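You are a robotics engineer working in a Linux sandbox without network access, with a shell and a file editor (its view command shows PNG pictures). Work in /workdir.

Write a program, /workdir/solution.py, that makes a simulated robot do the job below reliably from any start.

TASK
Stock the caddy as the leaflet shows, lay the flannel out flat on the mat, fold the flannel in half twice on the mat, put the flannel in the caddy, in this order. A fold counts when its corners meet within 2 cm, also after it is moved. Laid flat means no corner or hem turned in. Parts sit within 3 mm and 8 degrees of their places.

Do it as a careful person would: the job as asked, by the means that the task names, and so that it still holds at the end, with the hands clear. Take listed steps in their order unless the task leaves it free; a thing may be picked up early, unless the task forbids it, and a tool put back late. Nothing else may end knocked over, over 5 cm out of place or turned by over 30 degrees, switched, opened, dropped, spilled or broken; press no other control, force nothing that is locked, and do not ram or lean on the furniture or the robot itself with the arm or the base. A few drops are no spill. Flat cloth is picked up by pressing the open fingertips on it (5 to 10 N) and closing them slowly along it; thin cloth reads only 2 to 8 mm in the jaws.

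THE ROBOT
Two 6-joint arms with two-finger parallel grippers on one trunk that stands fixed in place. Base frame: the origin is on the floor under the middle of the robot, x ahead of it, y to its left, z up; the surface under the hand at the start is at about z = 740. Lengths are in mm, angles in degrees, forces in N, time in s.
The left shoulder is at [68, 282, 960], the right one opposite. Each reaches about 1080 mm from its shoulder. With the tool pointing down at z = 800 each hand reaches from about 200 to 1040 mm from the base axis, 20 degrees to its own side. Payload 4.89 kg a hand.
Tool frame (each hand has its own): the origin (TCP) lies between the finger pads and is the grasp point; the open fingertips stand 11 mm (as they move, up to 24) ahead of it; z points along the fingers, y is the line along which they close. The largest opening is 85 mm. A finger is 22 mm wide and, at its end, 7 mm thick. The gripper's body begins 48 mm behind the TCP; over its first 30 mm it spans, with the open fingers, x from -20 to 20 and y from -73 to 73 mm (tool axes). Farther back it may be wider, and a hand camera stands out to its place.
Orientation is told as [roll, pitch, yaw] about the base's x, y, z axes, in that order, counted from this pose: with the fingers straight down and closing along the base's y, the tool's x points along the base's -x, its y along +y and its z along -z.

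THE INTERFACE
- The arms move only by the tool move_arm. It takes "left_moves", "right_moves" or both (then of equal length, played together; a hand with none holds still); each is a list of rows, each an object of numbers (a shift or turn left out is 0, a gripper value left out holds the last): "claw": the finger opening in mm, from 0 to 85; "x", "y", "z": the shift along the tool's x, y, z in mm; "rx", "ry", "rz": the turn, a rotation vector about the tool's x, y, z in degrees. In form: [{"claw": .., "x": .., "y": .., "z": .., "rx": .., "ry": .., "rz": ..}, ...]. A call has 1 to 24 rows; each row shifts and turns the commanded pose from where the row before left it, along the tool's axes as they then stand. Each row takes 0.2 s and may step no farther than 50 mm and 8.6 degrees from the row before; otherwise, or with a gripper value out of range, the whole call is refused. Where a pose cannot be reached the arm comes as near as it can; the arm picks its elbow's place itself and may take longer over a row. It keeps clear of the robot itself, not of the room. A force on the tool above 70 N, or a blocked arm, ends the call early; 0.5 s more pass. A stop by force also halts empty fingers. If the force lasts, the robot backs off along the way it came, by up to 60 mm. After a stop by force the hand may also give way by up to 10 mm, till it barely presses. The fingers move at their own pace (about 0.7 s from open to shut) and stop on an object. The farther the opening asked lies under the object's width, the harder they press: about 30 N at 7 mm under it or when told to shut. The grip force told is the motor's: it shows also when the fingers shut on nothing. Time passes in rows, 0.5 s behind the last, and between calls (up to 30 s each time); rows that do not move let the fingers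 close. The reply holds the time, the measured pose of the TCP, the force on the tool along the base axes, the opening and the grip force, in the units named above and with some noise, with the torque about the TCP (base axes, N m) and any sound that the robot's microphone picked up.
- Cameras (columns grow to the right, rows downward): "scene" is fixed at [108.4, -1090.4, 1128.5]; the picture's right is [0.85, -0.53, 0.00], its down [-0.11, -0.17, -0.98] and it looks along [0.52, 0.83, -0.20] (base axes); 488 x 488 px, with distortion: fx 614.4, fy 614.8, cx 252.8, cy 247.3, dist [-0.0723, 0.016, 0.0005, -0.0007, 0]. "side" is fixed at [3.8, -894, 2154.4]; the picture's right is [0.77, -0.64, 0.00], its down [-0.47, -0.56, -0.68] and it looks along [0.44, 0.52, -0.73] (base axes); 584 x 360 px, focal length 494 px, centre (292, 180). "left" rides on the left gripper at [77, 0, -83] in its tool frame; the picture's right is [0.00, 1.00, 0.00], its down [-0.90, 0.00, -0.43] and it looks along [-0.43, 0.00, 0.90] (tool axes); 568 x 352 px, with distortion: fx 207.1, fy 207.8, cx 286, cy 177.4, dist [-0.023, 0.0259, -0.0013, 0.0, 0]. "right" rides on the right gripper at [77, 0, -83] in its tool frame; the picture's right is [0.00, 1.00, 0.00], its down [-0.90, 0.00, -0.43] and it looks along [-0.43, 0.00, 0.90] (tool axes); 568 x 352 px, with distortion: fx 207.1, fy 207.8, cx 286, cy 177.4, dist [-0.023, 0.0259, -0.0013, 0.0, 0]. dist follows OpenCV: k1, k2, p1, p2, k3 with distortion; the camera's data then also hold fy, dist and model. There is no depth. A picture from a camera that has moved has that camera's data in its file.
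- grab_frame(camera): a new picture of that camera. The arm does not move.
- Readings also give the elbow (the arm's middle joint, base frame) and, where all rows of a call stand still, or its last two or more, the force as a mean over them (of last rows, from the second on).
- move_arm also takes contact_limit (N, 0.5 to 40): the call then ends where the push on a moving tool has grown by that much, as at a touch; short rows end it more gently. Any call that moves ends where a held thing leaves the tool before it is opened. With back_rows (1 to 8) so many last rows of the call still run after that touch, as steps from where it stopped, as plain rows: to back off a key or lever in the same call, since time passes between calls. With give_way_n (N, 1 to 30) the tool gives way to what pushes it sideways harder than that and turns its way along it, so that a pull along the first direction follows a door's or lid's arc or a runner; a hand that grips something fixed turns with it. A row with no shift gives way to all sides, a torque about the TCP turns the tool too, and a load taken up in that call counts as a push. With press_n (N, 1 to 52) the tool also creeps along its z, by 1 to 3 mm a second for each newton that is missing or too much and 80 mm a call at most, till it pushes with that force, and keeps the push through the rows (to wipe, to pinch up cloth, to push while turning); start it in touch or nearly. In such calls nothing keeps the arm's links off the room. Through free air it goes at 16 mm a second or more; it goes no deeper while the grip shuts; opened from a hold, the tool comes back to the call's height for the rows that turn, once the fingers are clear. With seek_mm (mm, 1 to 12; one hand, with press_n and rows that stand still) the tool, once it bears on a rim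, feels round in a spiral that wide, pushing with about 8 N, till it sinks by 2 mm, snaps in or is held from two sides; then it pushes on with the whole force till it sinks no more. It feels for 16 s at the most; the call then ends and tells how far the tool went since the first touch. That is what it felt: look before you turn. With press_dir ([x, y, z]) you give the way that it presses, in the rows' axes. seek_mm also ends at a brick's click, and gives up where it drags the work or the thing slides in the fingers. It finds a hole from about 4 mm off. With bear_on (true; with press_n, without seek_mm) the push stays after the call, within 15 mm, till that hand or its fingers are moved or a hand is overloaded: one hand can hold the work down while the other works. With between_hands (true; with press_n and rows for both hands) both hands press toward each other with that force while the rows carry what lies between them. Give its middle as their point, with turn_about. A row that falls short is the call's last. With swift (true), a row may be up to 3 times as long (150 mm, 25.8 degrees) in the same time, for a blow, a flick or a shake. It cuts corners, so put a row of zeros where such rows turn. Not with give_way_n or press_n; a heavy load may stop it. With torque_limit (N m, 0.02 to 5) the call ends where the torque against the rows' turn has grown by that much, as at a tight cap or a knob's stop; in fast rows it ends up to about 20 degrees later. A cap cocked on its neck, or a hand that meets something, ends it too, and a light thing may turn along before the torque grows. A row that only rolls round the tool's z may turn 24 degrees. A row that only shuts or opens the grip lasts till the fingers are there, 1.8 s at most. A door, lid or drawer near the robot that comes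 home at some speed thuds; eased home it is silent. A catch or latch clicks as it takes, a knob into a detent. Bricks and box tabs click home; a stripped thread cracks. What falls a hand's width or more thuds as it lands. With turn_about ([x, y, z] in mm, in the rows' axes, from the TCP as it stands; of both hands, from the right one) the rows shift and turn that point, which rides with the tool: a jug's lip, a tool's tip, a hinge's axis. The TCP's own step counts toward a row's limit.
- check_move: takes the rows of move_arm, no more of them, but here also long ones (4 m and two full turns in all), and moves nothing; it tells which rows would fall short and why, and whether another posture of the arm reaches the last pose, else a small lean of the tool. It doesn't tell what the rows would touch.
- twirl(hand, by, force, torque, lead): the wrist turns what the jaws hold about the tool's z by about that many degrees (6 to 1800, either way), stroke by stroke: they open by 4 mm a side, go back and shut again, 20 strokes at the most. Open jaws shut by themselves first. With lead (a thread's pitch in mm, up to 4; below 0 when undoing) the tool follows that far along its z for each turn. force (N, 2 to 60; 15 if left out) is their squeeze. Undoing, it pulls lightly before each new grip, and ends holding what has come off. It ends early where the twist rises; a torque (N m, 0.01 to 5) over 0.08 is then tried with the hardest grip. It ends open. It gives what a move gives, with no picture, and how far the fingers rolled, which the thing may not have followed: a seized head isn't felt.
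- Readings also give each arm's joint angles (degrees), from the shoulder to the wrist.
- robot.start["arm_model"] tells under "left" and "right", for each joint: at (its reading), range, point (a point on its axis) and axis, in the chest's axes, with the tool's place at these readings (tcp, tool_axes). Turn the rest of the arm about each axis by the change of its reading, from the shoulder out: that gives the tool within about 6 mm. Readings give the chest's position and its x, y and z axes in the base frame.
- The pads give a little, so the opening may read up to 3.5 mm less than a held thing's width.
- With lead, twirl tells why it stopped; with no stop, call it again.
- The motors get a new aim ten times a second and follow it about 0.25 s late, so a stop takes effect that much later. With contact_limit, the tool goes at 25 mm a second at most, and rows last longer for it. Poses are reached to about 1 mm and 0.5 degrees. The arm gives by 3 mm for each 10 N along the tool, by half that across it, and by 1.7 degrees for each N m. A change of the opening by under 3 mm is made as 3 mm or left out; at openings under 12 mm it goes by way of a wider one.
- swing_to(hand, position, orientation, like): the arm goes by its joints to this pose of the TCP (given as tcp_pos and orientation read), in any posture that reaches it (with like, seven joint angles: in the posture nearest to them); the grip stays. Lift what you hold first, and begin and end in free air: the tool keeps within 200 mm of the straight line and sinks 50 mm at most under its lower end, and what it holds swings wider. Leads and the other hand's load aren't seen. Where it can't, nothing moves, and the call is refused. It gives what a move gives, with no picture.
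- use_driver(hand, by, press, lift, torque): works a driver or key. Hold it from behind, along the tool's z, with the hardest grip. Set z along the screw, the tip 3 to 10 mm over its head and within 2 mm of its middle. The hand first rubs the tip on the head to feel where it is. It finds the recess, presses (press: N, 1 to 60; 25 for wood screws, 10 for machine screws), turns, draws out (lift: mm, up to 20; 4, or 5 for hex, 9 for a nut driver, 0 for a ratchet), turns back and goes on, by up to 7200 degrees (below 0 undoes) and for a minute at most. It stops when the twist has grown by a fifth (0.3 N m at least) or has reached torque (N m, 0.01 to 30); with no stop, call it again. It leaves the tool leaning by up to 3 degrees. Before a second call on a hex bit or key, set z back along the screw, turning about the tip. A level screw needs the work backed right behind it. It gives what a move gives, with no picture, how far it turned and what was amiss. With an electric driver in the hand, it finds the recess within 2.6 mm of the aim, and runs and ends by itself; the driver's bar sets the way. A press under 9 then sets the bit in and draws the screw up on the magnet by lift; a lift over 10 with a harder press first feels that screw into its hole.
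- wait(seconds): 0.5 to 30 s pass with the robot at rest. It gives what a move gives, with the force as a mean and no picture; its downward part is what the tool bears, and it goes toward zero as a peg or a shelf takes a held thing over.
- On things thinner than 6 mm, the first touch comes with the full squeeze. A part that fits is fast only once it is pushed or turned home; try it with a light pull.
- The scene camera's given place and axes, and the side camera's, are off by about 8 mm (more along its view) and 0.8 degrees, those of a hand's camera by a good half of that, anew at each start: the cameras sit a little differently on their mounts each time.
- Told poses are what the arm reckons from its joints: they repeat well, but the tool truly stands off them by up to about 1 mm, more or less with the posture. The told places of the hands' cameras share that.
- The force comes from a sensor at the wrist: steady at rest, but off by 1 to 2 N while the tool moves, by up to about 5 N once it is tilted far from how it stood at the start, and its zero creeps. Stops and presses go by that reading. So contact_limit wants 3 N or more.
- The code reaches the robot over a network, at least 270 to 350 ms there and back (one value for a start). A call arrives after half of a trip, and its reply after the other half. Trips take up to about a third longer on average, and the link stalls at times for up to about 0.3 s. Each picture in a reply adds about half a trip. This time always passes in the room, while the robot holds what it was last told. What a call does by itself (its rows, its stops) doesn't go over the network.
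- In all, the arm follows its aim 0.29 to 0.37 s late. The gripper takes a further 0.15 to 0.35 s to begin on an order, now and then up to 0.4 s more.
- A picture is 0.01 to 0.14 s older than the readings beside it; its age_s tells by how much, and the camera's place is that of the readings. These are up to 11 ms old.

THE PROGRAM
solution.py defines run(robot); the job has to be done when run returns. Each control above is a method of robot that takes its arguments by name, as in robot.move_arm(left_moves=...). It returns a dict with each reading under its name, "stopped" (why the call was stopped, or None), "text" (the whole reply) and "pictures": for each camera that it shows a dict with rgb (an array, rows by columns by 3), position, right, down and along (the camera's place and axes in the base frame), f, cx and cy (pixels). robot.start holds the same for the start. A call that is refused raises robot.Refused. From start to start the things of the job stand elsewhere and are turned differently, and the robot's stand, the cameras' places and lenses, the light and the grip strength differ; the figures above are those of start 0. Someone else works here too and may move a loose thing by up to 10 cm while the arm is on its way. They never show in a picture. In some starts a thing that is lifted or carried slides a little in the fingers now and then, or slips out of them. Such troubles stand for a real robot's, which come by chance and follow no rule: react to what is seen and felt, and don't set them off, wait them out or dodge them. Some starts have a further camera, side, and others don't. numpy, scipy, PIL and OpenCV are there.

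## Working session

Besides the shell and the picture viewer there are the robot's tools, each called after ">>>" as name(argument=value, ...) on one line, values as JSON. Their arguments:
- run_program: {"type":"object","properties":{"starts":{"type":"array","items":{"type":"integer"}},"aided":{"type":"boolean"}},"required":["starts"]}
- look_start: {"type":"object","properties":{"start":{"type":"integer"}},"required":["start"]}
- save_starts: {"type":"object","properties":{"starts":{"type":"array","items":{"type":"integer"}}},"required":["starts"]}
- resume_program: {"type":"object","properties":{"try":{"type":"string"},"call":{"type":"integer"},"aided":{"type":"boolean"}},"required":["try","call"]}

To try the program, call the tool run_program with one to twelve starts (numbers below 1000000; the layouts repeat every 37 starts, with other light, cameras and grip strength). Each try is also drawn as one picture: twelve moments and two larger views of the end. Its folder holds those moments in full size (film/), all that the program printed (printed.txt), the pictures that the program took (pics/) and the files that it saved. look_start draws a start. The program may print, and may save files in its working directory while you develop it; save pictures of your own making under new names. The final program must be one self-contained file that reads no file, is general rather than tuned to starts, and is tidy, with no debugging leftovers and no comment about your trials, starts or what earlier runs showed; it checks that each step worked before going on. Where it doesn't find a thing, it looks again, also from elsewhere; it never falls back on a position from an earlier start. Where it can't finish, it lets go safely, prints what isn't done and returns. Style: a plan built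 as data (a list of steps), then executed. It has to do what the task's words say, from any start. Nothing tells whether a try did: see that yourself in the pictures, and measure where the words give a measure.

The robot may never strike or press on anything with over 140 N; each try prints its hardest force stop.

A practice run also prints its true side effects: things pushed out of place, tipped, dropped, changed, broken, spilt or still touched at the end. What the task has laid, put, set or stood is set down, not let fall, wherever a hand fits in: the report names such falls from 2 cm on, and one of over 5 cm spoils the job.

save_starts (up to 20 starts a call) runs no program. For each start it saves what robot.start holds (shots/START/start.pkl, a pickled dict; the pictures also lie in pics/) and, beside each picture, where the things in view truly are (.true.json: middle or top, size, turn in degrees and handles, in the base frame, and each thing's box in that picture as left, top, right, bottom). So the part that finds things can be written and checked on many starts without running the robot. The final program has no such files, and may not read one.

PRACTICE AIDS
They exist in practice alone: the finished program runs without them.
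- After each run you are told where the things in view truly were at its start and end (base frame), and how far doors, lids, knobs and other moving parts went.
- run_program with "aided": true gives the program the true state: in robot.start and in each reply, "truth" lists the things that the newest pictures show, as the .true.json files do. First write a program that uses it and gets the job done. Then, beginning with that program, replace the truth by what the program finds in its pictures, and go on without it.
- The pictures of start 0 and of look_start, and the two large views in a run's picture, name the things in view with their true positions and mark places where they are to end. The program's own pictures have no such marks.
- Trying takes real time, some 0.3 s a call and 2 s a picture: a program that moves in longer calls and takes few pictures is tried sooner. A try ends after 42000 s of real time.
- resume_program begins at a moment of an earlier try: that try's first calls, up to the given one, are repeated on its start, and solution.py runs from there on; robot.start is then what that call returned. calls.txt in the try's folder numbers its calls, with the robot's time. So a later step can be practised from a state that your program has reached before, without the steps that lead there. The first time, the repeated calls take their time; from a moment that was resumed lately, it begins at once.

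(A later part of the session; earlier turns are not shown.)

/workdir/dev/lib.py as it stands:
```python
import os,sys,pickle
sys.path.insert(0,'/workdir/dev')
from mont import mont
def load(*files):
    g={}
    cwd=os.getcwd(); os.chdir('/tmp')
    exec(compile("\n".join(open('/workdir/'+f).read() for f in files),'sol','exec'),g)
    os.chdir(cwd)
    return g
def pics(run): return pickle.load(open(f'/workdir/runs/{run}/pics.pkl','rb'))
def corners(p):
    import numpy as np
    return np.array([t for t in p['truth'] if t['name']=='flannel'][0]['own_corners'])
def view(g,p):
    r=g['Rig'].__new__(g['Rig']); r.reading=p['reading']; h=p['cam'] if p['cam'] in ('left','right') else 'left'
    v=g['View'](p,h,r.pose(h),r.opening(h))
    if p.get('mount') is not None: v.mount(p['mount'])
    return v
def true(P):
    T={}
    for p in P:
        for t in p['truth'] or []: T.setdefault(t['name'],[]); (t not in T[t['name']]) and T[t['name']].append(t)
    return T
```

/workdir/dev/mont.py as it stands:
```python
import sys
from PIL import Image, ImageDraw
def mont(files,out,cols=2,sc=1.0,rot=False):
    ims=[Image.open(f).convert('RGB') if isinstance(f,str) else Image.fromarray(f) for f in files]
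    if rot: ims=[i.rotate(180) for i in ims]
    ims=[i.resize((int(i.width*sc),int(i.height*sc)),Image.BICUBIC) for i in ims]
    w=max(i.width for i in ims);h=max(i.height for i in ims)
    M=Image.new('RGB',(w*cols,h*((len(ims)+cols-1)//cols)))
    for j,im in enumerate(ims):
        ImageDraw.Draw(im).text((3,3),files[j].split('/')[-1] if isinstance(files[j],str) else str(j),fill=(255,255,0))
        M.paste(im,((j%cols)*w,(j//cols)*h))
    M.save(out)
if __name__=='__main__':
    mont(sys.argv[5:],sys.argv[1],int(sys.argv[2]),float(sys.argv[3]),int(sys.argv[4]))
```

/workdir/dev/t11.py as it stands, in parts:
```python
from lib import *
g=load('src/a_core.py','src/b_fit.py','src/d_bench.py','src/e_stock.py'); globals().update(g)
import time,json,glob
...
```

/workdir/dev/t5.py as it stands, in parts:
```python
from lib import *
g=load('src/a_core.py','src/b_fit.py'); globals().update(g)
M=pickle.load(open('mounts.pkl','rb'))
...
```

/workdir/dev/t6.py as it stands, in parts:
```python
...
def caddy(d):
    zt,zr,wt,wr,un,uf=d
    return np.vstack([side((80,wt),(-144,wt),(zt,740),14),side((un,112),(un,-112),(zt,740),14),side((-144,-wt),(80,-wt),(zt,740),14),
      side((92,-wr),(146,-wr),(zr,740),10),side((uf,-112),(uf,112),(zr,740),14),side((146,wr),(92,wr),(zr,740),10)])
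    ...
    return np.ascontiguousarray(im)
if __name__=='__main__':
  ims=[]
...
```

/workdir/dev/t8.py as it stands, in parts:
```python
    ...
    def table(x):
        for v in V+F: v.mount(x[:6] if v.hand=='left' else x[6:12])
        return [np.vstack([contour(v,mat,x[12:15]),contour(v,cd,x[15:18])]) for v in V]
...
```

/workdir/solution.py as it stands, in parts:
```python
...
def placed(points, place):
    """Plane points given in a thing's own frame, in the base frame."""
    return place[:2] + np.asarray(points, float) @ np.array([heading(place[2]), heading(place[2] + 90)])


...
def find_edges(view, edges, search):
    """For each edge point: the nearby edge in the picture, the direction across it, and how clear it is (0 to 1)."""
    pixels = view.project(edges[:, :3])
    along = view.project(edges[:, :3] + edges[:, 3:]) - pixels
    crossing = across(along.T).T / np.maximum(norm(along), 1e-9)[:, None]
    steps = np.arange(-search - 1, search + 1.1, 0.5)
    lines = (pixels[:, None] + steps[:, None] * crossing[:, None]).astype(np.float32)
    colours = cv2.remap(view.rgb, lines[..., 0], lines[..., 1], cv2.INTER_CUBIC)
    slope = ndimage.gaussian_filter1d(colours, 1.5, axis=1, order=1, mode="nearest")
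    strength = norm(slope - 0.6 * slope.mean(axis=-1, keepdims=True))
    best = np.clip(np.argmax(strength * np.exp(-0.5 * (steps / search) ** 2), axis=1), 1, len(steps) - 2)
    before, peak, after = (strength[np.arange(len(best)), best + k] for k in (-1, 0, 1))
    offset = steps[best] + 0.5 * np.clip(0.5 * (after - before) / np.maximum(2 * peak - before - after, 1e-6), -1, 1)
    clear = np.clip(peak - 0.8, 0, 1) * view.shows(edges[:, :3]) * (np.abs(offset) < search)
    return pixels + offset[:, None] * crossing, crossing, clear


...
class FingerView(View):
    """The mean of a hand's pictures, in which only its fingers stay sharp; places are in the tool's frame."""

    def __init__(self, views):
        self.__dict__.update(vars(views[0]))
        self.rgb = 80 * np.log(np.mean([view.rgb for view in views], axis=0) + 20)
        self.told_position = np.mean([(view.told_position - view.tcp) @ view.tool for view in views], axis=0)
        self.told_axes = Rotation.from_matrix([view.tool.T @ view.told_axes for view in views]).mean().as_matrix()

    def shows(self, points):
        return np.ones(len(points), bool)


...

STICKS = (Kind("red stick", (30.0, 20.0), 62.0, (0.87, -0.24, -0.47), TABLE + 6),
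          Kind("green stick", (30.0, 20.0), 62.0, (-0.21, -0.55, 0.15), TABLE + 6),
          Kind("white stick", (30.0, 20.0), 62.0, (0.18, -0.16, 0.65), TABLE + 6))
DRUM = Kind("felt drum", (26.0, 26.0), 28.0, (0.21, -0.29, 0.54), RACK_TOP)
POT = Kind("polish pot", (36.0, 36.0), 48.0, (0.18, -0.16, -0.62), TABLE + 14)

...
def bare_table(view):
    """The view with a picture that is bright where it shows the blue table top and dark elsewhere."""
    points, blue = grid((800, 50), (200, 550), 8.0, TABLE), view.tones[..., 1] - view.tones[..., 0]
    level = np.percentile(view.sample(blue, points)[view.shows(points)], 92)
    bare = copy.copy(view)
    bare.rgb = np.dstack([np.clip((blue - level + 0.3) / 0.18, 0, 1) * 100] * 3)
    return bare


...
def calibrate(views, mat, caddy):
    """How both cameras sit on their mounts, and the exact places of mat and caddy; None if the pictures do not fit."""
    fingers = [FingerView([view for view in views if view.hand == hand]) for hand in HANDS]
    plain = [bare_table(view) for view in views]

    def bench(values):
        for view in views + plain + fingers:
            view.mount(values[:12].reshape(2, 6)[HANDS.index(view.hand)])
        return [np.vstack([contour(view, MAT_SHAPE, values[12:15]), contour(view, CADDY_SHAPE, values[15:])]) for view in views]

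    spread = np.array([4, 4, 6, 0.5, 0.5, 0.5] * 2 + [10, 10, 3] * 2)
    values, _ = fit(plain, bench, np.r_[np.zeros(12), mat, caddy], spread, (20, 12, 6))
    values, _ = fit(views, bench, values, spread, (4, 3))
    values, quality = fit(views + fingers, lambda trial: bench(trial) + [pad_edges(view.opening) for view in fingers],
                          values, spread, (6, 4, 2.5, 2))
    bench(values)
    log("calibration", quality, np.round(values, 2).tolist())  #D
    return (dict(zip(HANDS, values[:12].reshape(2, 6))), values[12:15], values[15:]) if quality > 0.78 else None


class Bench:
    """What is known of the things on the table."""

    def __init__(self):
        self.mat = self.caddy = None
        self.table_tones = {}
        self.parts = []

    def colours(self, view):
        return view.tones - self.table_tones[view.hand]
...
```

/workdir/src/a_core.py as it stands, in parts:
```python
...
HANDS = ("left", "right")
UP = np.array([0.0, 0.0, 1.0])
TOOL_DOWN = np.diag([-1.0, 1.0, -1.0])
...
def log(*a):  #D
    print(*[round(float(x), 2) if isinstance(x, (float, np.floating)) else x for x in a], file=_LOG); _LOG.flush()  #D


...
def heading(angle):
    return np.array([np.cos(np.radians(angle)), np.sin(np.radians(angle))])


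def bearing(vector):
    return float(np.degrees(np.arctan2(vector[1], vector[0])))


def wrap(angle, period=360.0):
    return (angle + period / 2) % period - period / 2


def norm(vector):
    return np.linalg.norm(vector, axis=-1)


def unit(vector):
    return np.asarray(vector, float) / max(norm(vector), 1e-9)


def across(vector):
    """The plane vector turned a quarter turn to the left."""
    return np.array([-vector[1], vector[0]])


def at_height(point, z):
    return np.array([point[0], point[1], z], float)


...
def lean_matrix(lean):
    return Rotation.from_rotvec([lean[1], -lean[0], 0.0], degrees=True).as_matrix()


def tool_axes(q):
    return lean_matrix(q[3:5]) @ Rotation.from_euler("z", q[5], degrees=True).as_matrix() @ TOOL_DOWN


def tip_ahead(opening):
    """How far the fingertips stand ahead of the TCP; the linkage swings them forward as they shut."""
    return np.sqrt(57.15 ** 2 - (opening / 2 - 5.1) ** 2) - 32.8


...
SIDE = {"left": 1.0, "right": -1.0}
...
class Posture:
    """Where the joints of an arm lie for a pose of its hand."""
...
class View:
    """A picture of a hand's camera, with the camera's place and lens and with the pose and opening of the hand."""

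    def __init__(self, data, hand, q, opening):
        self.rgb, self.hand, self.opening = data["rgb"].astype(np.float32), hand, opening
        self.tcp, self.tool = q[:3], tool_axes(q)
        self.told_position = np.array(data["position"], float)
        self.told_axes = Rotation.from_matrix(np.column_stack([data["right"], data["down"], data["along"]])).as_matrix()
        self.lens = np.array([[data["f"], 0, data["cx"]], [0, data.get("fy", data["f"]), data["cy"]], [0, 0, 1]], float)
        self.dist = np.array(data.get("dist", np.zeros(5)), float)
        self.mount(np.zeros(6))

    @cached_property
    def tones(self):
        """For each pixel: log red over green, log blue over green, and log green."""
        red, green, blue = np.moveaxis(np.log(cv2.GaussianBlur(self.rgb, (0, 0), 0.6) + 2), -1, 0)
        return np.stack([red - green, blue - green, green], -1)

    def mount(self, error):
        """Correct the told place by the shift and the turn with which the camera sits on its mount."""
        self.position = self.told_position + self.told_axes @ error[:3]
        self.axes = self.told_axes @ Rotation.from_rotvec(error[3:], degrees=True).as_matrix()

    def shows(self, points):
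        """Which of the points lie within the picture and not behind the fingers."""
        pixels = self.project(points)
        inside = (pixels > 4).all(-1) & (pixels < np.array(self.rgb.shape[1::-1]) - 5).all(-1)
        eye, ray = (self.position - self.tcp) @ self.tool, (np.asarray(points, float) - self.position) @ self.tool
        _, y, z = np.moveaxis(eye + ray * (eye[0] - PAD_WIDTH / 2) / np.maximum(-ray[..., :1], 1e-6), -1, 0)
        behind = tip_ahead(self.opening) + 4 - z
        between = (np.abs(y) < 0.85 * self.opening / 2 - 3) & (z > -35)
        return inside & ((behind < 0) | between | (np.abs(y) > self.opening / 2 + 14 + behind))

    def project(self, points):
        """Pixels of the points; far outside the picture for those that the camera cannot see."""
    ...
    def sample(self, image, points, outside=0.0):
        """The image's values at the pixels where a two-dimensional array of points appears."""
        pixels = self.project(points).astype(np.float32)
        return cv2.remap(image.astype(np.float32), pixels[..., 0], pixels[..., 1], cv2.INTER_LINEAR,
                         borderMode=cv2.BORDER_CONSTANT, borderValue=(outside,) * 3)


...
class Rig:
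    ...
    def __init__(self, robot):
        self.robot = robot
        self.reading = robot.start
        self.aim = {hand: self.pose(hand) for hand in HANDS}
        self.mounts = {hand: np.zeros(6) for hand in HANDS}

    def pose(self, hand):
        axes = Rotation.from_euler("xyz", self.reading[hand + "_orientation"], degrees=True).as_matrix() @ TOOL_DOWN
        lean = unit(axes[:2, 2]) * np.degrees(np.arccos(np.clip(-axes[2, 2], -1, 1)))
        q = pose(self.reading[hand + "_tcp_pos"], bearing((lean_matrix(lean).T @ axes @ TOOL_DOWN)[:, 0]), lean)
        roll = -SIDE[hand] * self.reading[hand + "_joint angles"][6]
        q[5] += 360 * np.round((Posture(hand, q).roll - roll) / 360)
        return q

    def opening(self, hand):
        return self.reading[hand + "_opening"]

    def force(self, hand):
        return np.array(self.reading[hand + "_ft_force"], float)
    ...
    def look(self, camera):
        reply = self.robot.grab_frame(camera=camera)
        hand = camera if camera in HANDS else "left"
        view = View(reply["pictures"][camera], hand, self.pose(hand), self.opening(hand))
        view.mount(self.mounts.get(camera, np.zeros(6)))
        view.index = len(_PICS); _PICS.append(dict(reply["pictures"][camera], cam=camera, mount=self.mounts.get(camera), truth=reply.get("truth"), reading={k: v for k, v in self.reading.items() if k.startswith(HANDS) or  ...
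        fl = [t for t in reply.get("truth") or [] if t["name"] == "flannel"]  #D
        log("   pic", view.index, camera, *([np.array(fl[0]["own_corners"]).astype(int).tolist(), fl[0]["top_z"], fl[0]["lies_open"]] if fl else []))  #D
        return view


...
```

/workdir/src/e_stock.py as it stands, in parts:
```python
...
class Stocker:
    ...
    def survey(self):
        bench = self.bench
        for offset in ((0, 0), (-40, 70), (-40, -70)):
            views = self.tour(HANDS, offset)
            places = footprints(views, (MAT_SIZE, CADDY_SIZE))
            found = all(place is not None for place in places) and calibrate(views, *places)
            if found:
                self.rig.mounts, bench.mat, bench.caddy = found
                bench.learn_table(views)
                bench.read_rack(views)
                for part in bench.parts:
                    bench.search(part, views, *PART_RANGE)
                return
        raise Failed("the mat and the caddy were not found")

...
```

View /workdir/v/a.png

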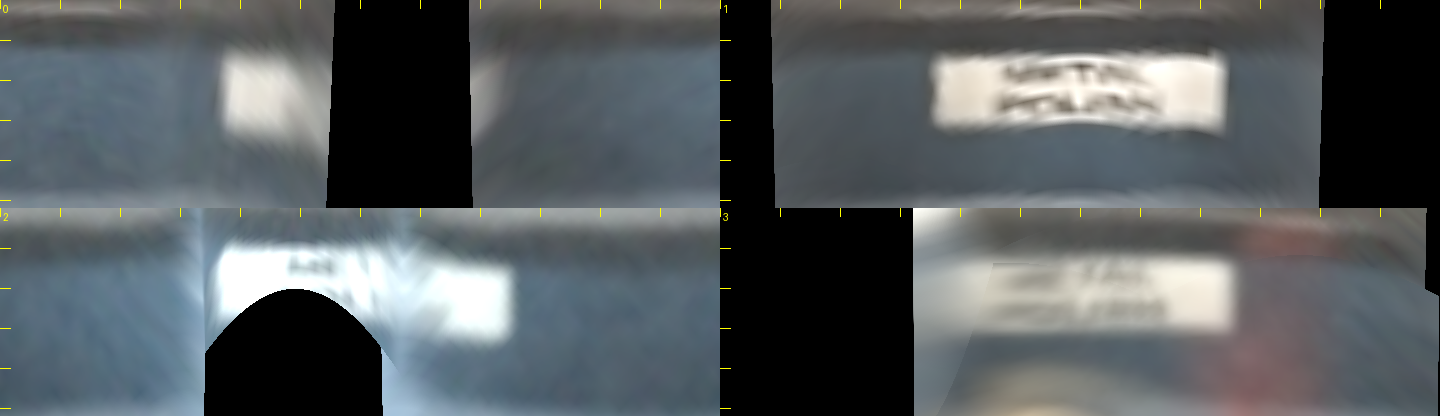

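```bash
cd /workdir; python3 - <<'E'
s=open('/workdir/src/a_core.py').read()
s=s.replace('''def tip_ahead(opening):''','''def turn_matrix(axis, angle):
    return Rotation.from_euler(axis, angle, degrees=True).as_matrix()


def frame(point, axes=np.eye(3)):
    return np.block([[axes, np.array(point, float)[:, None]], [np.zeros((1, 3)), np.ones((1, 1))]])


def level_frame(place, z=0.0):
    """The frame at a place [x, y, yaw] of the table."""
    return frame(at_height(place, z), turn_matrix("z", place[2]))


def carried(matrix, points):
    return np.asarray(points, float) @ matrix[:3, :3].T + matrix[:3, 3]


def pose_of(tool):
    """The pose of a hand whose tool has this frame."""
    lean = unit(tool[:2, 2]) * np.degrees(np.arccos(np.clip(-tool[2, 2], -1, 1)))
    return pose(tool[:3, 3], bearing((lean_matrix(lean).T @ tool[:3, :3] @ TOOL_DOWN)[:, 0]), lean)


def tip_ahead(opening):''')
s=s.replace('''    return lean_matrix(q[3:5]) @ Rotation.from_euler("z", q[5], degrees=True).as_matrix() @ TOOL_DOWN''','''    return lean_matrix(q[3:5]) @ turn_matrix("z", q[5]) @ TOOL_DOWN''')
s=s.replace('''    """A picture of a hand's camera, with the camera's place and lens and with the pose and opening of the hand."""

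    def __init__(self, data, hand, q, opening):
        self.rgb, self.hand, self.opening = data["rgb"].astype(np.float32), hand, opening
        self.tcp, self.tool = q[:3], tool_axes(q)
        self.told_position = np.array(data["position"], float)
        self.told_axes = Rotation.from_matrix(np.column_stack([data["right"], data["down"], data["along"]])).as_matrix()
''','''    """A picture of a hand's camera, with the camera's frame and lens and with the frame and opening of the hand."""

    def __init__(self, data, hand, tool, opening):
        self.rgb, self.hand, self.tool, self.opening = data["rgb"].astype(np.float32), hand, tool, opening
        self.told = frame(data["position"], Rotation.from_matrix(np.column_stack([data["right"], data["down"], data["along"]])).as_matrix())
''')
s=s.replace('''        self.position = self.told_position + self.told_axes @ error[:3]
        self.axes = self.told_axes @ Rotation''','''        self.position = carried(self.told, error[:3])
        self.axes = self.told[:3, :3] @ Rotation''')
s=s.replace('''eye, ray = (self.position - self.tcp) @ self.tool, (np.asarray(points, float) - self.position) @ self.tool''','''eye, ray = (self.position - self.tool[:3, 3]) @ self.tool[:3, :3], (np.asarray(points, float) - self.position) @ self.tool[:3, :3]''')
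a=s.index("        self.mounts = {hand: np.zeros(6)"); b=s.index("    def opening(self")
s=s[:a]+'''        self.mounts = {hand: np.zeros(6) for hand in HANDS}
        self.eyes = {}

    def tool(self, hand):
        axes = Rotation.from_euler("xyz", self.reading[hand + "_orientation"], degrees=True).as_matrix() @ TOOL_DOWN
        return frame(self.reading[hand + "_tcp_pos"], axes)

    def pose(self, hand, tool=None):
        q = pose_of(self.tool(hand) if tool is None else tool)
        roll = -SIDE[hand] * self.reading[hand + "_joint angles"][6]
        q[5] += 360 * np.round((Posture(hand, q).roll - roll) / 360)
        return q

'''+s[b:]
s=s.replace('''        view = View(reply["pictures"][camera], hand, self.pose(hand), self.opening(hand))
        view.mount(self.mounts.get(camera, np.zeros(6)))
''','''        view = View(reply["pictures"][camera], hand, self.tool(hand), self.opening(hand))
        view.mount(self.mounts.get(camera, np.zeros(6)))
        if camera in self.eyes:
            view.tool = view.told @ np.linalg.inv(self.eyes[hand])
            self.aim[hand] = self.pose(hand, view.tool)
''')
s=s.replace("mount=self.mounts.get(camera),","mount=self.mounts.get(camera), tool=view.tool,")
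open('/workdir/src/a_core.py','w').write(s)
s=open('/workdir/dev/lib.py').read()
s=s.replace("g['View'](p,h,r.pose(h),r.opening(h))","g['View'](p,h,p['tool'] if 'tool' in p else r.tool(h),r.opening(h))")
open('/workdir/dev/lib.py','w').write(s)
E
cat > src/b_fit.py <<'E'


# ---------------------------------------------------------------- fitting shapes to pictures
# A shape is an array with a row for each point on its edges: the point, the edge's direction, the normals of the two
# faces that meet there, and whether the edge shows also when both of them face the camera.

def edge(start, end, spacing, first, second, crease=False):
    along = np.subtract(end, start)
    count = int(round(norm(along) / spacing))
    points = start + np.outer((np.arange(count) + 0.5) / max(count, 1), along)
    return np.column_stack([points, np.tile([*unit(along), *first, *second, crease], (count, 1))])


def prism(corners, bottom, top, spacing, crease=False):
    """The upright prism over a polygon that runs anticlockwise."""
    ends = np.roll(corners, -1, axis=0)
    normals = [at_height(-across(unit(b - a)), 0) for a, b in zip(corners, ends)]
    edges = []
    for k, (a, b) in enumerate(zip(corners, ends)):
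        edges += [edge(at_height(a, top), at_height(b, top), spacing, UP, normals[k], crease),
                  edge(at_height(a, bottom), at_height(b, bottom), spacing, -UP, normals[k]),
                  edge(at_height(a, bottom), at_height(a, top), 1.5 * spacing, normals[k - 1], normals[k])]
    return np.vstack(edges)


def rectangle(middle, size, chamfer):
    x, y = np.array(size) / 2
    return middle + np.array([(x, chamfer - y), (x, y - chamfer), (x - chamfer, y), (chamfer - x, y),
                              (-x, y - chamfer), (-x, chamfer - y), (chamfer - x, -y), (x - chamfer, -y)])


def circle(diameter):
    return 0.503 * diameter * heading(np.arange(0, 360, 15)).T


def marking(shape):
    """The upper rim of a prism, as a line drawn on a level surface."""
    rim = shape[shape[:, 8] == 1].copy()
    rim[:, 9:12] = -UP
    return rim


def placed(points, place):
    """Plane points given in a thing's own frame, in the base frame."""
    return place[:2] + np.asarray(points, float) @ np.array([heading(place[2]), heading(place[2] + 90)])


class Block(NamedTuple):
    """The room that a thing takes up: an upright box, grown sideways by the rounding."""
    place: np.ndarray
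    size: tuple
    top: float
    rounding: float = 0.0
    bottom: float = 0.0

    def local(self, points):
        return (points[..., :2] - self.place[:2]) @ np.array([heading(self.place[2]), heading(self.place[2] + 90)]).T

    def gap(self, points):
        """How far the points lie outside its footprint (negative inside)."""
        beyond = np.abs(self.local(points)) - np.array(self.size) / 2
        return norm(np.maximum(beyond, 0)) + np.minimum(beyond.max(axis=-1), 0) - self.rounding

    def hides(self, eye, points):
        half = np.array(self.size) / 2 + self.rounding
        start = np.concatenate([self.local(points), points[..., 2:]], axis=-1)
        ray = at_height(self.local(eye), eye[2]) - start + 1e-6
        low, high = (np.array([*-half, self.bottom]) - start) / ray, (np.array([*half, self.top - 0.5]) - start) / ray
        return np.maximum(np.minimum(low, high).max(axis=-1), 0) < np.maximum(low, high).min(axis=-1)


def in_sight(view, points, blocks):
    shown = view.shows(points)
    for block in blocks:
        shown &= ~block.hides(view.position, points)
    return shown


def visible_edges(view, shape, own, blocks):
    """The part of a shape, which stands in the frame own, that shows as edges in this view."""
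    toward = carried(np.linalg.inv(own), view.position) - shape[:, :3]
    first, second = ((toward * shape[:, k:k + 3]).sum(axis=1) > 0 for k in (6, 9))
    shape = shape[(first != second) | (first & (shape[:, 12] > 0))]
    return shape[in_sight(view, carried(own, shape[:, :3]), blocks)]


def find_edges(view, shape, own, search):
    """For each edge point: the nearby edge in the picture, the direction across it, and how clear it is (0 to 1)."""
    pixels = view.project(carried(own, shape[:, :3]))
    along = view.project(carried(own, shape[:, :3] + shape[:, 3:6])) - pixels
    crossing = across(along.T).T / np.maximum(norm(along), 1e-9)[:, None]
    steps = np.arange(-search - 1, search + 1.1, 0.5)
    lines = (pixels[:, None] + steps[:, None] * crossing[:, None]).astype(np.float32)
    colours = cv2.remap(view.rgb, lines[..., 0], lines[..., 1], cv2.INTER_CUBIC)
    slope = ndimage.gaussian_filter1d(colours, 1.5, axis=1, order=1, mode="nearest")
    strength = norm(slope - 0.6 * slope.mean(axis=-1, keepdims=True))
    best = np.clip(np.argmax(strength * np.exp(-0.5 * (steps / search) ** 2), axis=1), 1, len(steps) - 2)
    before, peak, after = (strength[np.arange(len(best)), best + k] for k in (-1, 0, 1))
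    offset = steps[best] + 0.5 * np.clip(0.5 * (after - before) / np.maximum(2 * peak - before - after, 1e-6), -1, 1)
    return pixels + offset[:, None] * crossing, crossing, np.clip(peak - 0.6, 0, 1) * (np.abs(offset) < search)


def fit(sights, start, spread, searches, blocks=()):
    """Tune the values until the shapes lie on the pictures' edges; sights(values) lists (view, shape, frame).

    Returns the values and the share of the visible points that met an edge."""
    values, spread = np.array(start, float), np.array(spread, float)

    def misses(trial):
        pixels = np.vstack([view.project(carried(own, shape[:, :3])) for (view, _, own), shape in zip(sights(trial), shown)])
        return np.clip(((pixels - goals) * crossings).sum(axis=1), -25, 25)

    for search in searches:
        shown = [visible_edges(*sight, blocks) for sight in sights(values)]
        marks = [find_edges(view, shape, own, search) for (view, _, own), shape in zip(sights(values), shown) if len(shape)]
        if sum(map(len, shown)) < 10:
            return values, 0.0
        goals, crossings, weights = map(np.concatenate, zip(*marks))
        values = optimize.least_squares(lambda trial: np.concatenate([weights * misses(trial), (trial - start) / spread]),
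                                        values, loss="cauchy", f_scale=search / 4, x_scale=spread, max_nfev=12).x
    return values, np.mean(weights * (np.abs(misses(values)) < 1.0))


class FingerView(View):
    """The mean of a hand's pictures, in which only its fingers stay sharp; places are in the tool's frame."""

    def __init__(self, views):
        self.__dict__.update(vars(views[0]))
        self.rgb = 80 * np.log(np.mean([view.rgb for view in views], axis=0) + 20)
        eyes = np.array([np.linalg.inv(view.tool) @ view.told for view in views])
        self.told = frame(eyes[:, :3, 3].mean(axis=0), Rotation.from_matrix(eyes[:, :3, :3]).mean().as_matrix())

    def shows(self, points):
        return np.ones(len(points), bool)

    def pads(self):
        """The outline of both finger pads against the background."""
        inner, tip, half = self.opening / 2 - 0.9, tip_ahead(self.opening) - 0.3, 9.4
        lines = (((-half, inner, tip - 27), (-half, inner, tip - 4), 2.0), ((-7.5, inner, tip), (7.5, inner, tip), 1.25),
                 ((half, inner + 1, tip), (half, inner + 2, tip), 0.17))
        return np.vstack([edge(np.multiply(a, mirror), np.multiply(b, mirror), spacing, UP, -UP)
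                          for a, b, spacing in lines for mirror in ((1, 1, 1), (1, -1, 1))])
E
cat > src/d_bench.py <<'E'


# ---------------------------------------------------------------- the things

TABLE = 740.0
MAT_SIZE, MAT_TOP = (376.0, 396.0), TABLE + 2
CADDY_SIZE, WALL_TOP, RACK_TOP, PIN_TOP = (300.0, 236.0), TABLE + 31, TABLE + 27.7, TABLE + 48
TRAY_MIDDLE, TRAY_FLOOR, SOCKET_FLOOR = (-32.0, 0.0), TABLE + 6, TABLE + 8
SLOTS = [(118.0, 94.0), (118.0, 58.0), (118.0, 22.0)]
PINS = [(118.0, -14.0), (118.0, -48.0)]
RECESS = (118.0, -90.0)
TABS = [(u + end, v) for u, v in SLOTS for end in (-22.5, 22.5)]


def caddy_shape(spacing):
    tray = prism(rectangle((-32, 0), (236, 236), 0.2), TABLE, WALL_TOP, spacing)
    rack = prism(rectangle((118, 0), (64, 236), 0.2), TABLE, RACK_TOP, spacing)
    return np.vstack([tray[tray[:, 0] < 80], rack[rack[:, 0] > 92]])


MAT_SHAPE = prism(rectangle((0, 0), MAT_SIZE, 6), TABLE, MAT_TOP, 20)
CADDY_SHAPE = caddy_shape(14)
RACK_SHAPE = np.vstack([caddy_shape(6), marking(prism(circle(38.4) + RECESS, 0, RACK_TOP, 5))]
                       + [marking(prism(rectangle(tab, (7, 22), 0.2), 0, RACK_TOP, 4)) for tab in TABS])
STANCES = (np.eye(3), turn_matrix("y", 90), turn_matrix("z", 90) @ turn_matrix("x", 90))
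LABEL_HALF, LABEL_BAND, LID = 73.0, (-6.0, 12.5), 10.0


class Kind(NamedTuple):
    """A sort of part. Its frame lies in its middle, with z upward when it stands; its tone is relative to the table's."""
    name: str
    size: tuple
    tone: tuple
    seat_level: float

    @property
    def round(self):
        return self.size[0] == self.size[1]

    @property
    def core(self):
        """The stretch of its axis that has the tone."""
        return (self.size[2] / 2 - LID if self is POT else -self.size[2] / 2), self.size[2] / 2

    def extent(self, stance):
        return np.abs(STANCES[stance] @ self.size)

    def frame(self, place, level, stance=0):
        return level_frame(place, level + self.extent(stance)[2] / 2) @ frame(np.zeros(3), STANCES[stance])

    @lru_cache
    def shape(self):
        outline = circle(self.size[0]) if self.round else rectangle((0, 0), self.size[:2], 1.5)
        shape = prism(outline, *self.core, 4.5, crease=True)
        if self is POT:
            shape[shape[:, 8] == -1, 6:9] = -shape[shape[:, 8] == -1, 9:12]
            body = prism(0.98 * outline, -self.size[2] / 2, self.core[0], 4.5)
            shape = np.vstack([shape, body[body[:, 8] != 1]])
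        return shape


STICKS = (Kind("red stick", (30.0, 20.0, 62.0), (0.87, -0.24, -0.47), SOCKET_FLOOR),
          Kind("green stick", (30.0, 20.0, 62.0), (-0.21, -0.55, 0.15), SOCKET_FLOOR),
          Kind("white stick", (30.0, 20.0, 62.0), (0.18, -0.16, 0.65), SOCKET_FLOOR))
DRUM = Kind("felt drum", (26.0, 26.0, 28.0), (0.21, -0.29, 0.54), RACK_TOP)
POT = Kind("polish pot", (36.0, 36.0, 48.0), (0.18, -0.16, -0.55), SOCKET_FLOOR)


class Part:
    """A part: its kind, its seat in the caddy's frame, and where and how it was last seen at rest."""

    def __init__(self, kind, seat):
        self.kind, self.seat, self.seated = kind, seat, False
        self.place, self.level, self.stance = None, TABLE, 0

    @property
    def frame(self):
        return self.kind.frame(self.place, self.level, self.stance)

    @property
    def block(self):
        size = self.kind.extent(self.stance)
        rounding = size[0] / 2 if self.kind.round and self.stance == 0 else 0.0
        return Block(self.place, size[:2] - 2 * rounding, self.level + size[2], rounding)


# ---------------------------------------------------------------- seeing the things

def likeness(tones, wanted, shade=0.0):
    """How like the wanted tone the tones are (0 to 1); they may be darker by the shade."""
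    misses = tones - wanted
    misses[..., 2] -= np.clip(misses[..., 2], -shade, 0)
    return np.exp(-0.5 * ((misses / (np.array([0.06, 0.06, 0.25]) + 0.12 * np.abs(wanted))) ** 2).sum(axis=-1))


def grid(middle, half, cell, z):
    x, y = np.meshgrid(*[c + np.arange(-h, h + 1e-6, cell) for c, h in zip(middle[:2], half)], indexing="ij")
    return np.dstack([x, y, np.full_like(x, z)])


def layers(views, images, points, blocks=()):
    """What each view's image shows at a two-dimensional array of points; NaN where it does not see them."""
    return np.array([np.where(in_sight(view, points, blocks), view.sample(image, points), np.nan) for view, image in zip(views, images)])


def mean_seen(values, axis=None):
    return np.nansum(values, axis=axis) / (np.isfinite(values).sum(axis=axis) + 0.3)


def contrast(image, inner, outer):
    return cv2.filter2D(image, -1, inner / inner.sum() - outer / outer.sum(), borderType=cv2.BORDER_REPLICATE)


def bare_table(view):
    """The view with a picture that is bright where it shows the blue table top and dark elsewhere."""
    points, blue = grid((800, 50), (200, 550), 8.0, TABLE), view.tones[..., 1] - view.tones[..., 0]
    level = np.percentile(view.sample(blue, points)[view.shows(points)], 92)
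    bare = copy.copy(view)
    bare.rgb = np.dstack([np.clip((blue - level + 0.3) / 0.18, 0, 1) * 100] * 3)
    return bare


def footprint(views, size):
    """The rough place of a rectangle of this size that hides the table top; None if there is none."""
    points = grid((850, 100), (380, 700), 4.0, TABLE)
    bare = np.sort(np.nan_to_num(layers(views, [bare_table(view).rgb[..., 0] / 100 for view in views], points)), axis=0)[-2]
    best = (0.5, None)
    for yaw in np.arange(-30.0, 31.0, 2.0):
        gap = Block(np.array([0, 0, yaw]), size, 0).gap(grid((0, 0), (280, 280), 4.0, 0))
        score = contrast(bare, np.abs(gap - 9) < 7, np.abs(gap + 9) < 7)
        if score.max() > best[0]:
            best = (score.max(), at_height(points.reshape(-1, 3)[score.argmax()], yaw))
    log("footprint", *best)  #D
    return best[1]


def calibrate(views, fingers, mat, caddy):
    """How both cameras sit on their mounts, and the exact places of mat and caddy; None if the pictures do not fit."""
    plain = [bare_table(view) for view in views]
    pads = [(view, view.pads(), np.eye(4)) for view in fingers]

    def sights(values, pictures):
        for view in pictures + fingers:
            view.mount(values[:12].reshape(2, 6)[HANDS.index(view.hand)])
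        things = (MAT_SHAPE, level_frame(values[12:15])), (CADDY_SHAPE, level_frame(values[15:]))
        return [(view, *thing) for view in pictures for thing in things]

    spread = [4, 4, 6, 0.5, 0.5, 0.5] * 2 + [10, 10, 3] * 2
    values, _ = fit(lambda trial: sights(trial, plain), np.r_[np.zeros(12), mat, caddy], spread, (20, 12, 6))
    values, _ = fit(lambda trial: sights(trial, views), values, spread, (4, 3))
    values, quality = fit(lambda trial: sights(trial, views) + pads, values, spread, (6, 4, 2.5, 2))
    log("calibration", quality, np.round(values, 2).tolist())  #D
    return (dict(zip(HANDS, values[:12].reshape(2, 6))), values[12:15], values[15:]) if quality > 0.75 else None


class Bench:
    """What is known of the things on the table."""

    def __init__(self):
        self.mat = self.caddy = None
        self.table_tones = {}
        self.parts = []

    def colours(self, view):
        return view.tones - self.table_tones[view.hand]

    def in_caddy(self, spot):
        return at_height(placed(spot, self.caddy), self.caddy[2])

    def level(self, points):
        """The height of the surface under the points."""
        gaps = [Block(place, size, 0).gap(points) for place, size in ((self.caddy, CADDY_SIZE), (self.mat, MAT_SIZE))]
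        return np.select([gaps[0] < 0, gaps[1] < 0], [TRAY_FLOOR, MAT_TOP], TABLE)

    def caddy_blocks(self):
        walls = [((u, 0), (9, 236)) for u in (-145.5, 81.5)] + [((-32, v), (236, 9)) for v in (-113.5, 113.5)]
        return [Block(self.in_caddy((118, 0)), (64, 236), RACK_TOP)] + [Block(self.in_caddy(spot), size, WALL_TOP) for spot, size in walls]

    def part_blocks(self, without):
        return [part.block for part in self.parts if part is not without and part.place is not None]

    def blocks(self, without):
        """What stands in the way of this part."""
        pins = [Block(self.in_caddy(pin), (0, 0), PIN_TOP, 3) for pin in PINS if pin != without.seat]
        return self.caddy_blocks() + pins + self.part_blocks(without)

    def learn_table(self, views):
        points = grid(self.caddy, (160, 500), 6.0, TABLE)
        for hand in HANDS:
            seen = np.vstack([view.sample(view.tones, points)[view.shows(points)] for view in views if view.hand == hand])
            blue = seen[:, 1] - seen[:, 0]
            self.table_tones[hand] = np.median(seen[blue > np.percentile(blue, 95) - 0.2], axis=0)

    def read_rack(self, views):
        """List the parts in the leaflet's order, each stick with the slot that is marked in its colour."""
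        points = np.insert(placed(TABS, self.caddy), 2, RACK_TOP, axis=1).reshape(3, 2, 3)
        marks = np.column_stack([np.nanmedian(layers(views, [self.colours(view)[..., k] for view in views], points), axis=(0, 2)) for k in (0, 1)])
        slots, kinds = optimize.linear_sum_assignment(norm(marks[:, None] - np.array([kind.tone[:2] for kind in STICKS])))
        self.parts = [Part(STICKS[kind], SLOTS[slot]) for slot, kind in zip(slots, kinds)] + [Part(DRUM, pin) for pin in PINS] + [Part(POT, RECESS)]

    def refit_caddy(self, view, blocks, near=None):
        """Fit the caddy where it was last seen; with near, only by its edges round that spot of it."""
        shape = RACK_SHAPE if near is None else RACK_SHAPE[norm(RACK_SHAPE[:, :2] - near) < 105]
        spread, searches = ((6, 6, 2), (9, 5, 2.5, 2)) if near is None else ((2, 2, 0.5), (3, 2))
        place, quality = fit(lambda trial: [(view, shape, level_frame(trial))], self.caddy, spread, searches, blocks)
        log("caddy", quality, np.round(place, 2).tolist())  #D
        if quality > 0.6:
            self.caddy = place
        return quality > 0.6

    def match(self, part, views, place, stance, search=5):
        """Fit the part near the place: how well outline and colour agree (0 to 1), the place and the level."""
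        kind, blocks = part.kind, self.blocks(part)
        level = part.level if part.seated else float(self.level(place))
        spread = (6, 6, 1e-3 if kind.round and stance == 0 else 30)
        place, quality = fit(lambda trial: [(view, kind.shape(), kind.frame(trial, level, stance)) for view in views],
                             place, spread, (search, 3, 2), blocks)
        inside = [(x, y, kind.core[1] - z) for x in (-7, 7) for y in (-6, 6) for z in (2, 0.3 * np.ptp(kind.core))]
        points = carried(kind.frame(place, level, stance), [inside])
        colour = mean_seen(layers(views, [likeness(self.colours(view), kind.tone, 0.6) for view in views], points, blocks))
        log("   match", kind.name, stance, quality, colour, np.round(place, 1).tolist())  #D
        return quality * (colour > 0.3), place, level

    def refit(self, part, views):
        """Bring the part's place up to date; False if it is not seen there."""
        quality, place, _ = self.match(part, views, part.place, part.stance)
        if quality > 0.55:
            part.place = place
        return quality > 0.55

    def read_label(self, pot, views):
        """Turn the standing pot's frame so that its label faces along -x."""
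        angles = np.arange(0.0, 360.0, 2.0)
        rim = np.insert(heading(angles).T, 2, 0, axis=1)
        points = pot.frame[:3, 3] + rim * pot.kind.size[0] / 2 + np.array([-3.0, 3.0, 9.0])[:, None, None] * UP
        white = layers(views, [likeness(self.colours(view), STICKS[2].tone, 0.7) for view in views], points, self.blocks(pot))
        toward = np.array([view.position for view in views])[:, None, None] - points
        weights = np.clip((toward * rim).sum(axis=-1) / norm(toward) - 0.15, 0, 1) / norm(toward) ** 2
        votes = np.nansum(weights * (np.minimum(white, 0.6) - 0.3), axis=(0, 1))
        scores = (np.abs(wrap(angles[:, None] - angles)) < LABEL_HALF) @ votes
        pot.place[2] = wrap(bearing(heading(angles) @ np.exp((scores - scores.max()) / np.abs(votes).max())) + 180)
        log("   label", pot.place[2])  #D

    def candidates(self, part, views, points, stance):
        """The places among the points where the part's colour fills the room that it would take up, best first."""
        kind, size, solid = part.kind, part.kind.extent(stance), [Block(self.caddy, CADDY_SIZE, RACK_TOP)]
        if stance == 0:
            heights = size[2] / 2 + np.linspace(max(kind.core[0] + 2, 10 - size[2] / 2), kind.core[1] - 2, 2 + 2 * (size[2] > 50))
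        else:
            heights, size = size[2] * np.array([0.4, 0.8]), np.array([np.ptp(kind.core), size[1]])
        level, images = self.level(points), [likeness(self.colours(view), kind.tone, 0.6) for view in views]
        filled = np.mean([mean_seen(layers(views, images, points + (level + z)[..., None] * UP, self.caddy_blocks()[:1]), 0) for z in heights], axis=0)
        bare = layers(views, [likeness(self.colours(view), np.zeros(3), 0.8) for view in views], points + TABLE * UP, solid)
        free = np.maximum(np.nan_to_num(bare).max(axis=0), 0.6 * (level > TABLE))
        taken = np.any([block.gap(points) < 6 for block in self.caddy_blocks() + self.part_blocks(part)], axis=0)
        found, round_about = [], kind.round and stance == 0
        for yaw in np.arange(0.0, 1.0 if round_about else 180.0, 22.5):
            shape = Block(np.array([0, 0, yaw]), *(((0, 0), 0, size[0] / 2) if round_about else (size[:2], 0)))
            gap = shape.gap(grid((0, 0), (51, 51), 3.0, 0))
            ring = np.abs(gap - 11) < 5
            score = contrast(filled, gap < 0, ring) * np.clip(cv2.filter2D(free, -1, ring / ring.sum()) / 0.3 - 0.8, 0, 1) * ~taken
            peaks = (score == ndimage.maximum_filter(score, 11)) & (score > 0.12)
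            found += [(value, at_height(point, yaw)) for value, point in zip(score[peaks], points[peaks])]
        best = []
        for value, place in sorted(found, key=lambda item: -item[0]):
            if all(norm((place - other)[:2]) > 20 for other in best) and len(best) < 3:
                best.append(place)
                log("   candidate", kind.name, stance, value, place)  #D
        return best

    def search(self, part, views, middle, half):
        """Look for the part, standing or lying, in this stretch of the table; False if it is not there."""
        kind, points, best = part.kind, grid(middle, half, 3.0, 0.0), (0.55,)
        for stance in range(2 if kind.round else 3):
            for spot in self.candidates(part, views, points, stance):
                middle = at_height(spot, TABLE + 25)
                nearest = sorted(views, key=lambda view: norm(view.position - middle) + 1e3 * (not view.shows(middle)))[:4]
                turns = (0, 180) if stance and kind is POT else (0,) if kind.round or stance else (0, 45, 90, 135)
                for yaw in spot[2] + np.array(turns):
                    guess = at_height(spot[:2] - np.mean(kind.core) * heading(yaw) * (stance > 0), yaw)
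                    best = max(best, (*self.match(part, nearest, guess, stance), stance), key=lambda result: result[0])
                if best[0] > 0.8:
                    break
            if best[0] > 0.8:
                break
        if len(best) > 1:
            _, part.place, part.level, part.stance = best
            if kind is POT and part.stance == 0:
                self.read_label(part, views)
        return len(best) > 1
E
cat > dev/t10.py <<'E'
from lib import *
g=load('src/a_core.py','src/b_fit.py','src/d_bench.py'); LG=[]; g['log']=lambda *a: LG.append(a); globals().update(g)
import time
def survey(P):
    V=[view(g,p) for p in P[:14]]; F=[FingerView([v for v in V if v.hand==h]) for h in HANDS]
    B=Bench(); mounts,B.mat,B.caddy=calibrate(V,F,footprint(V,MAT_SIZE),footprint(V,CADDY_SIZE))
    for v in V: v.mount(mounts[v.hand])
    B.learn_table(V); B.read_rack(V); return B,V,mounts
def report(B,p,ok,T):
    if not ok: print('   MISSED',p.kind.name,[(a[0][3:7],a[2],round(a[3],2),np.round(a[4],2).tolist()) for a in LG]); return
    e=min(((norm(p.place[:2]-t['centre'][:2]),t) for n in T for t in T[n] if n[:3]==p.kind.name[:3] and 'caddy' not in n),key=lambda r:r[0])
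    m=[a for a in LG if 'match' in a[0]]; b=max(m,key=lambda a:a[3]); c=[a for a in LG if 'cand' in a[0]]
    print(' |',p.kind.name[:3],p.stance,f"c{c[0][3]:.2f} n{len(m)} q{b[3]:.2f}/{b[4]:.2f} e{e[0]:.1f}",'' if p.kind is DRUM else round(wrap(p.place[2]-e[1]['yaw']-90,360 if p.kind is POT else 180)),end='')
if __name__=='__main__':
  for r in sys.argv[1:]:
    P=pics(r); T=true(P[:14]); t=time.time()
    B,V,_=survey(P); print(r,round(LG[-1][1],2),B.caddy,round(time.time()-t),end='')
    for p in B.parts:
        LG.clear(); report(B,p,B.search(p,[v for v in V if v.hand=='right'],(830,-200),(280,420)),T)
    print(' ',round(time.time()-t))
E
cd dev; python3 t10.py 013_start{0,1,3,15,22,24} 012_start{8,14,20} 2>&1 | cut -c1-400
```

```text
013_start0 0.92 [763.3 -39.5   0. ] 2 | red 0 c0.50 n4 q0.95/0.90 e0.8 0 | gre 0 c0.52 n4 q0.89/0.78 e0.9 0 | whi 0 c0.42 n4 q0.88/0.78 e0.7 3 | fel 0 c0.61 n1 q0.97/0.78 e0.8  | fel 0 c0.59 n1 q0.96/0.82 e0.5  | pol 0 c0.72 n9 q0.73/0.83 e0.8 -1  6
013_start1 0.88 [811.9 -40.   -0.1] 2 | red 0 c0.45 n4 q0.90/0.86 e1.6 1 | gre 0 c0.49 n4 q0.92/0.78 e1.9 1 | whi 0 c0.54 n4 q0.85/0.81 e1.5 0 | fel 0 c0.64 n1 q0.97/0.79 e2.0  | fel 0 c0.59 n1 q0.99/0.76 e2.8  | pol 0 c0.70 n9 q0.75/0.95 e2.8 0  7
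013_start3 0.87 [ 762.4 -140.2   -0.2] 2 | red 0 c0.48 n4 q0.94/0.85 e2.0 2 | gre 0 c0.42 n4 q0.98/0.78 e1.5 0 | whi 0 c0.45 n8 q0.95/0.79 e1.8 1 | fel 0 c0.67 n1 q0.95/0.79 e0.9  | fel 0 c0.53 n1 q0.98/0.77 e1.4  | pol 0 c0.65 n9 q0.76/0.79 e0.9 -27  7
013_start15 0.92 [812.8  60.5  -0.2] 2 | red 0 c0.62 n4 q0.96/0.90 e1.5 3 | gre 0 c0.48 n7 q0.80/0.78 e1.7 -5 | whi 0 c0.38 n18 q0.80/0.77 e1.8 3 | fel 0 c0.65 n1 q0.94/0.81 e1.1  | fel 0 c0.62 n1 q0.96/0.76 e2.0  | pol 0 c0.76 n9 q0.73/0.89 e0.6 -3  10
013_start22 0.95 [763.5   8.8  -0. ] 2 | red 0 c0.58 n4 q0.96/0.92 e1.5 2 | gre 0 c0.53 n4 q0.97/0.86 e1.2 1 | whi 0 c0.43 n4 q0.92/0.85 e1.3 0 | fel 0 c0.74 n1 q0.96/0.94 e1.7  | fel 0 c0.72 n1 q0.95/0.90 e0.9  | pol 0 c0.63 n9 q0.73/0.80 e1.6 1  6
013_start24 0.89 [813.8   9.8   0. ] 2 | red 0 c0.42 n4 q0.90/0.78 e1.0 1 | gre 0 c0.42 n4 q0.91/0.79 e0.3 2 | whi 0 c0.36 n12 q0.84/0.65 e0.4 -1 | fel 0 c0.63 n1 q0.90/0.73 e0.8  | fel 0 c0.62 n1 q0.96/0.67 e1.3  | pol 0 c0.57 n9 q0.70/0.71 e0.7 3  7
012_start8 0.92 [813.2  60.3   0. ] 2 | red 0 c0.58 n4 q0.97/0.88 e0.5 0 | gre 0 c0.54 n4 q0.94/0.76 e0.5 0 | whi 0 c0.53 n4 q0.95/0.87 e0.4 1 | fel 0 c0.66 n1 q0.92/0.80 e0.2  | fel 0 c0.64 n1 q0.98/0.82 e0.6  | pol 0 c0.83 n9 q0.72/0.96 e0.4 0  7
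012_start14 0.91 [764.2  59.8  -0.1] 2 | red 0 c0.62 n4 q0.90/0.88 e0.6 -5 | gre 0 c0.51 n4 q0.82/0.85 e0.7 0 | whi 0 c0.59 n4 q0.94/0.94 e0.5 1 | fel 0 c0.76 n1 q0.91/0.94 e0.8  | fel 0 c0.47 n1 q1.00/0.83 e0.8  | pol 0 c0.69 n9 q0.74/0.81 e1.2 0  7
012_start20 0.88 [ 762.2 -139.1   -0.2] 2 | red 0 c0.60 n4 q0.97/0.94 e1.7 -1 | gre 0 c0.49 n4 q0.91/0.78 e2.0 0 | whi 0 c0.45 n4 q0.93/0.87 e2.1 0 | fel 0 c0.56 n1 q0.97/0.84 e2.2  | fel 0 c0.46 n1 q0.96/0.65 e1.3  | pol 0 c0.63 n9 q0.75/0.93 e2.5 -1  7
```

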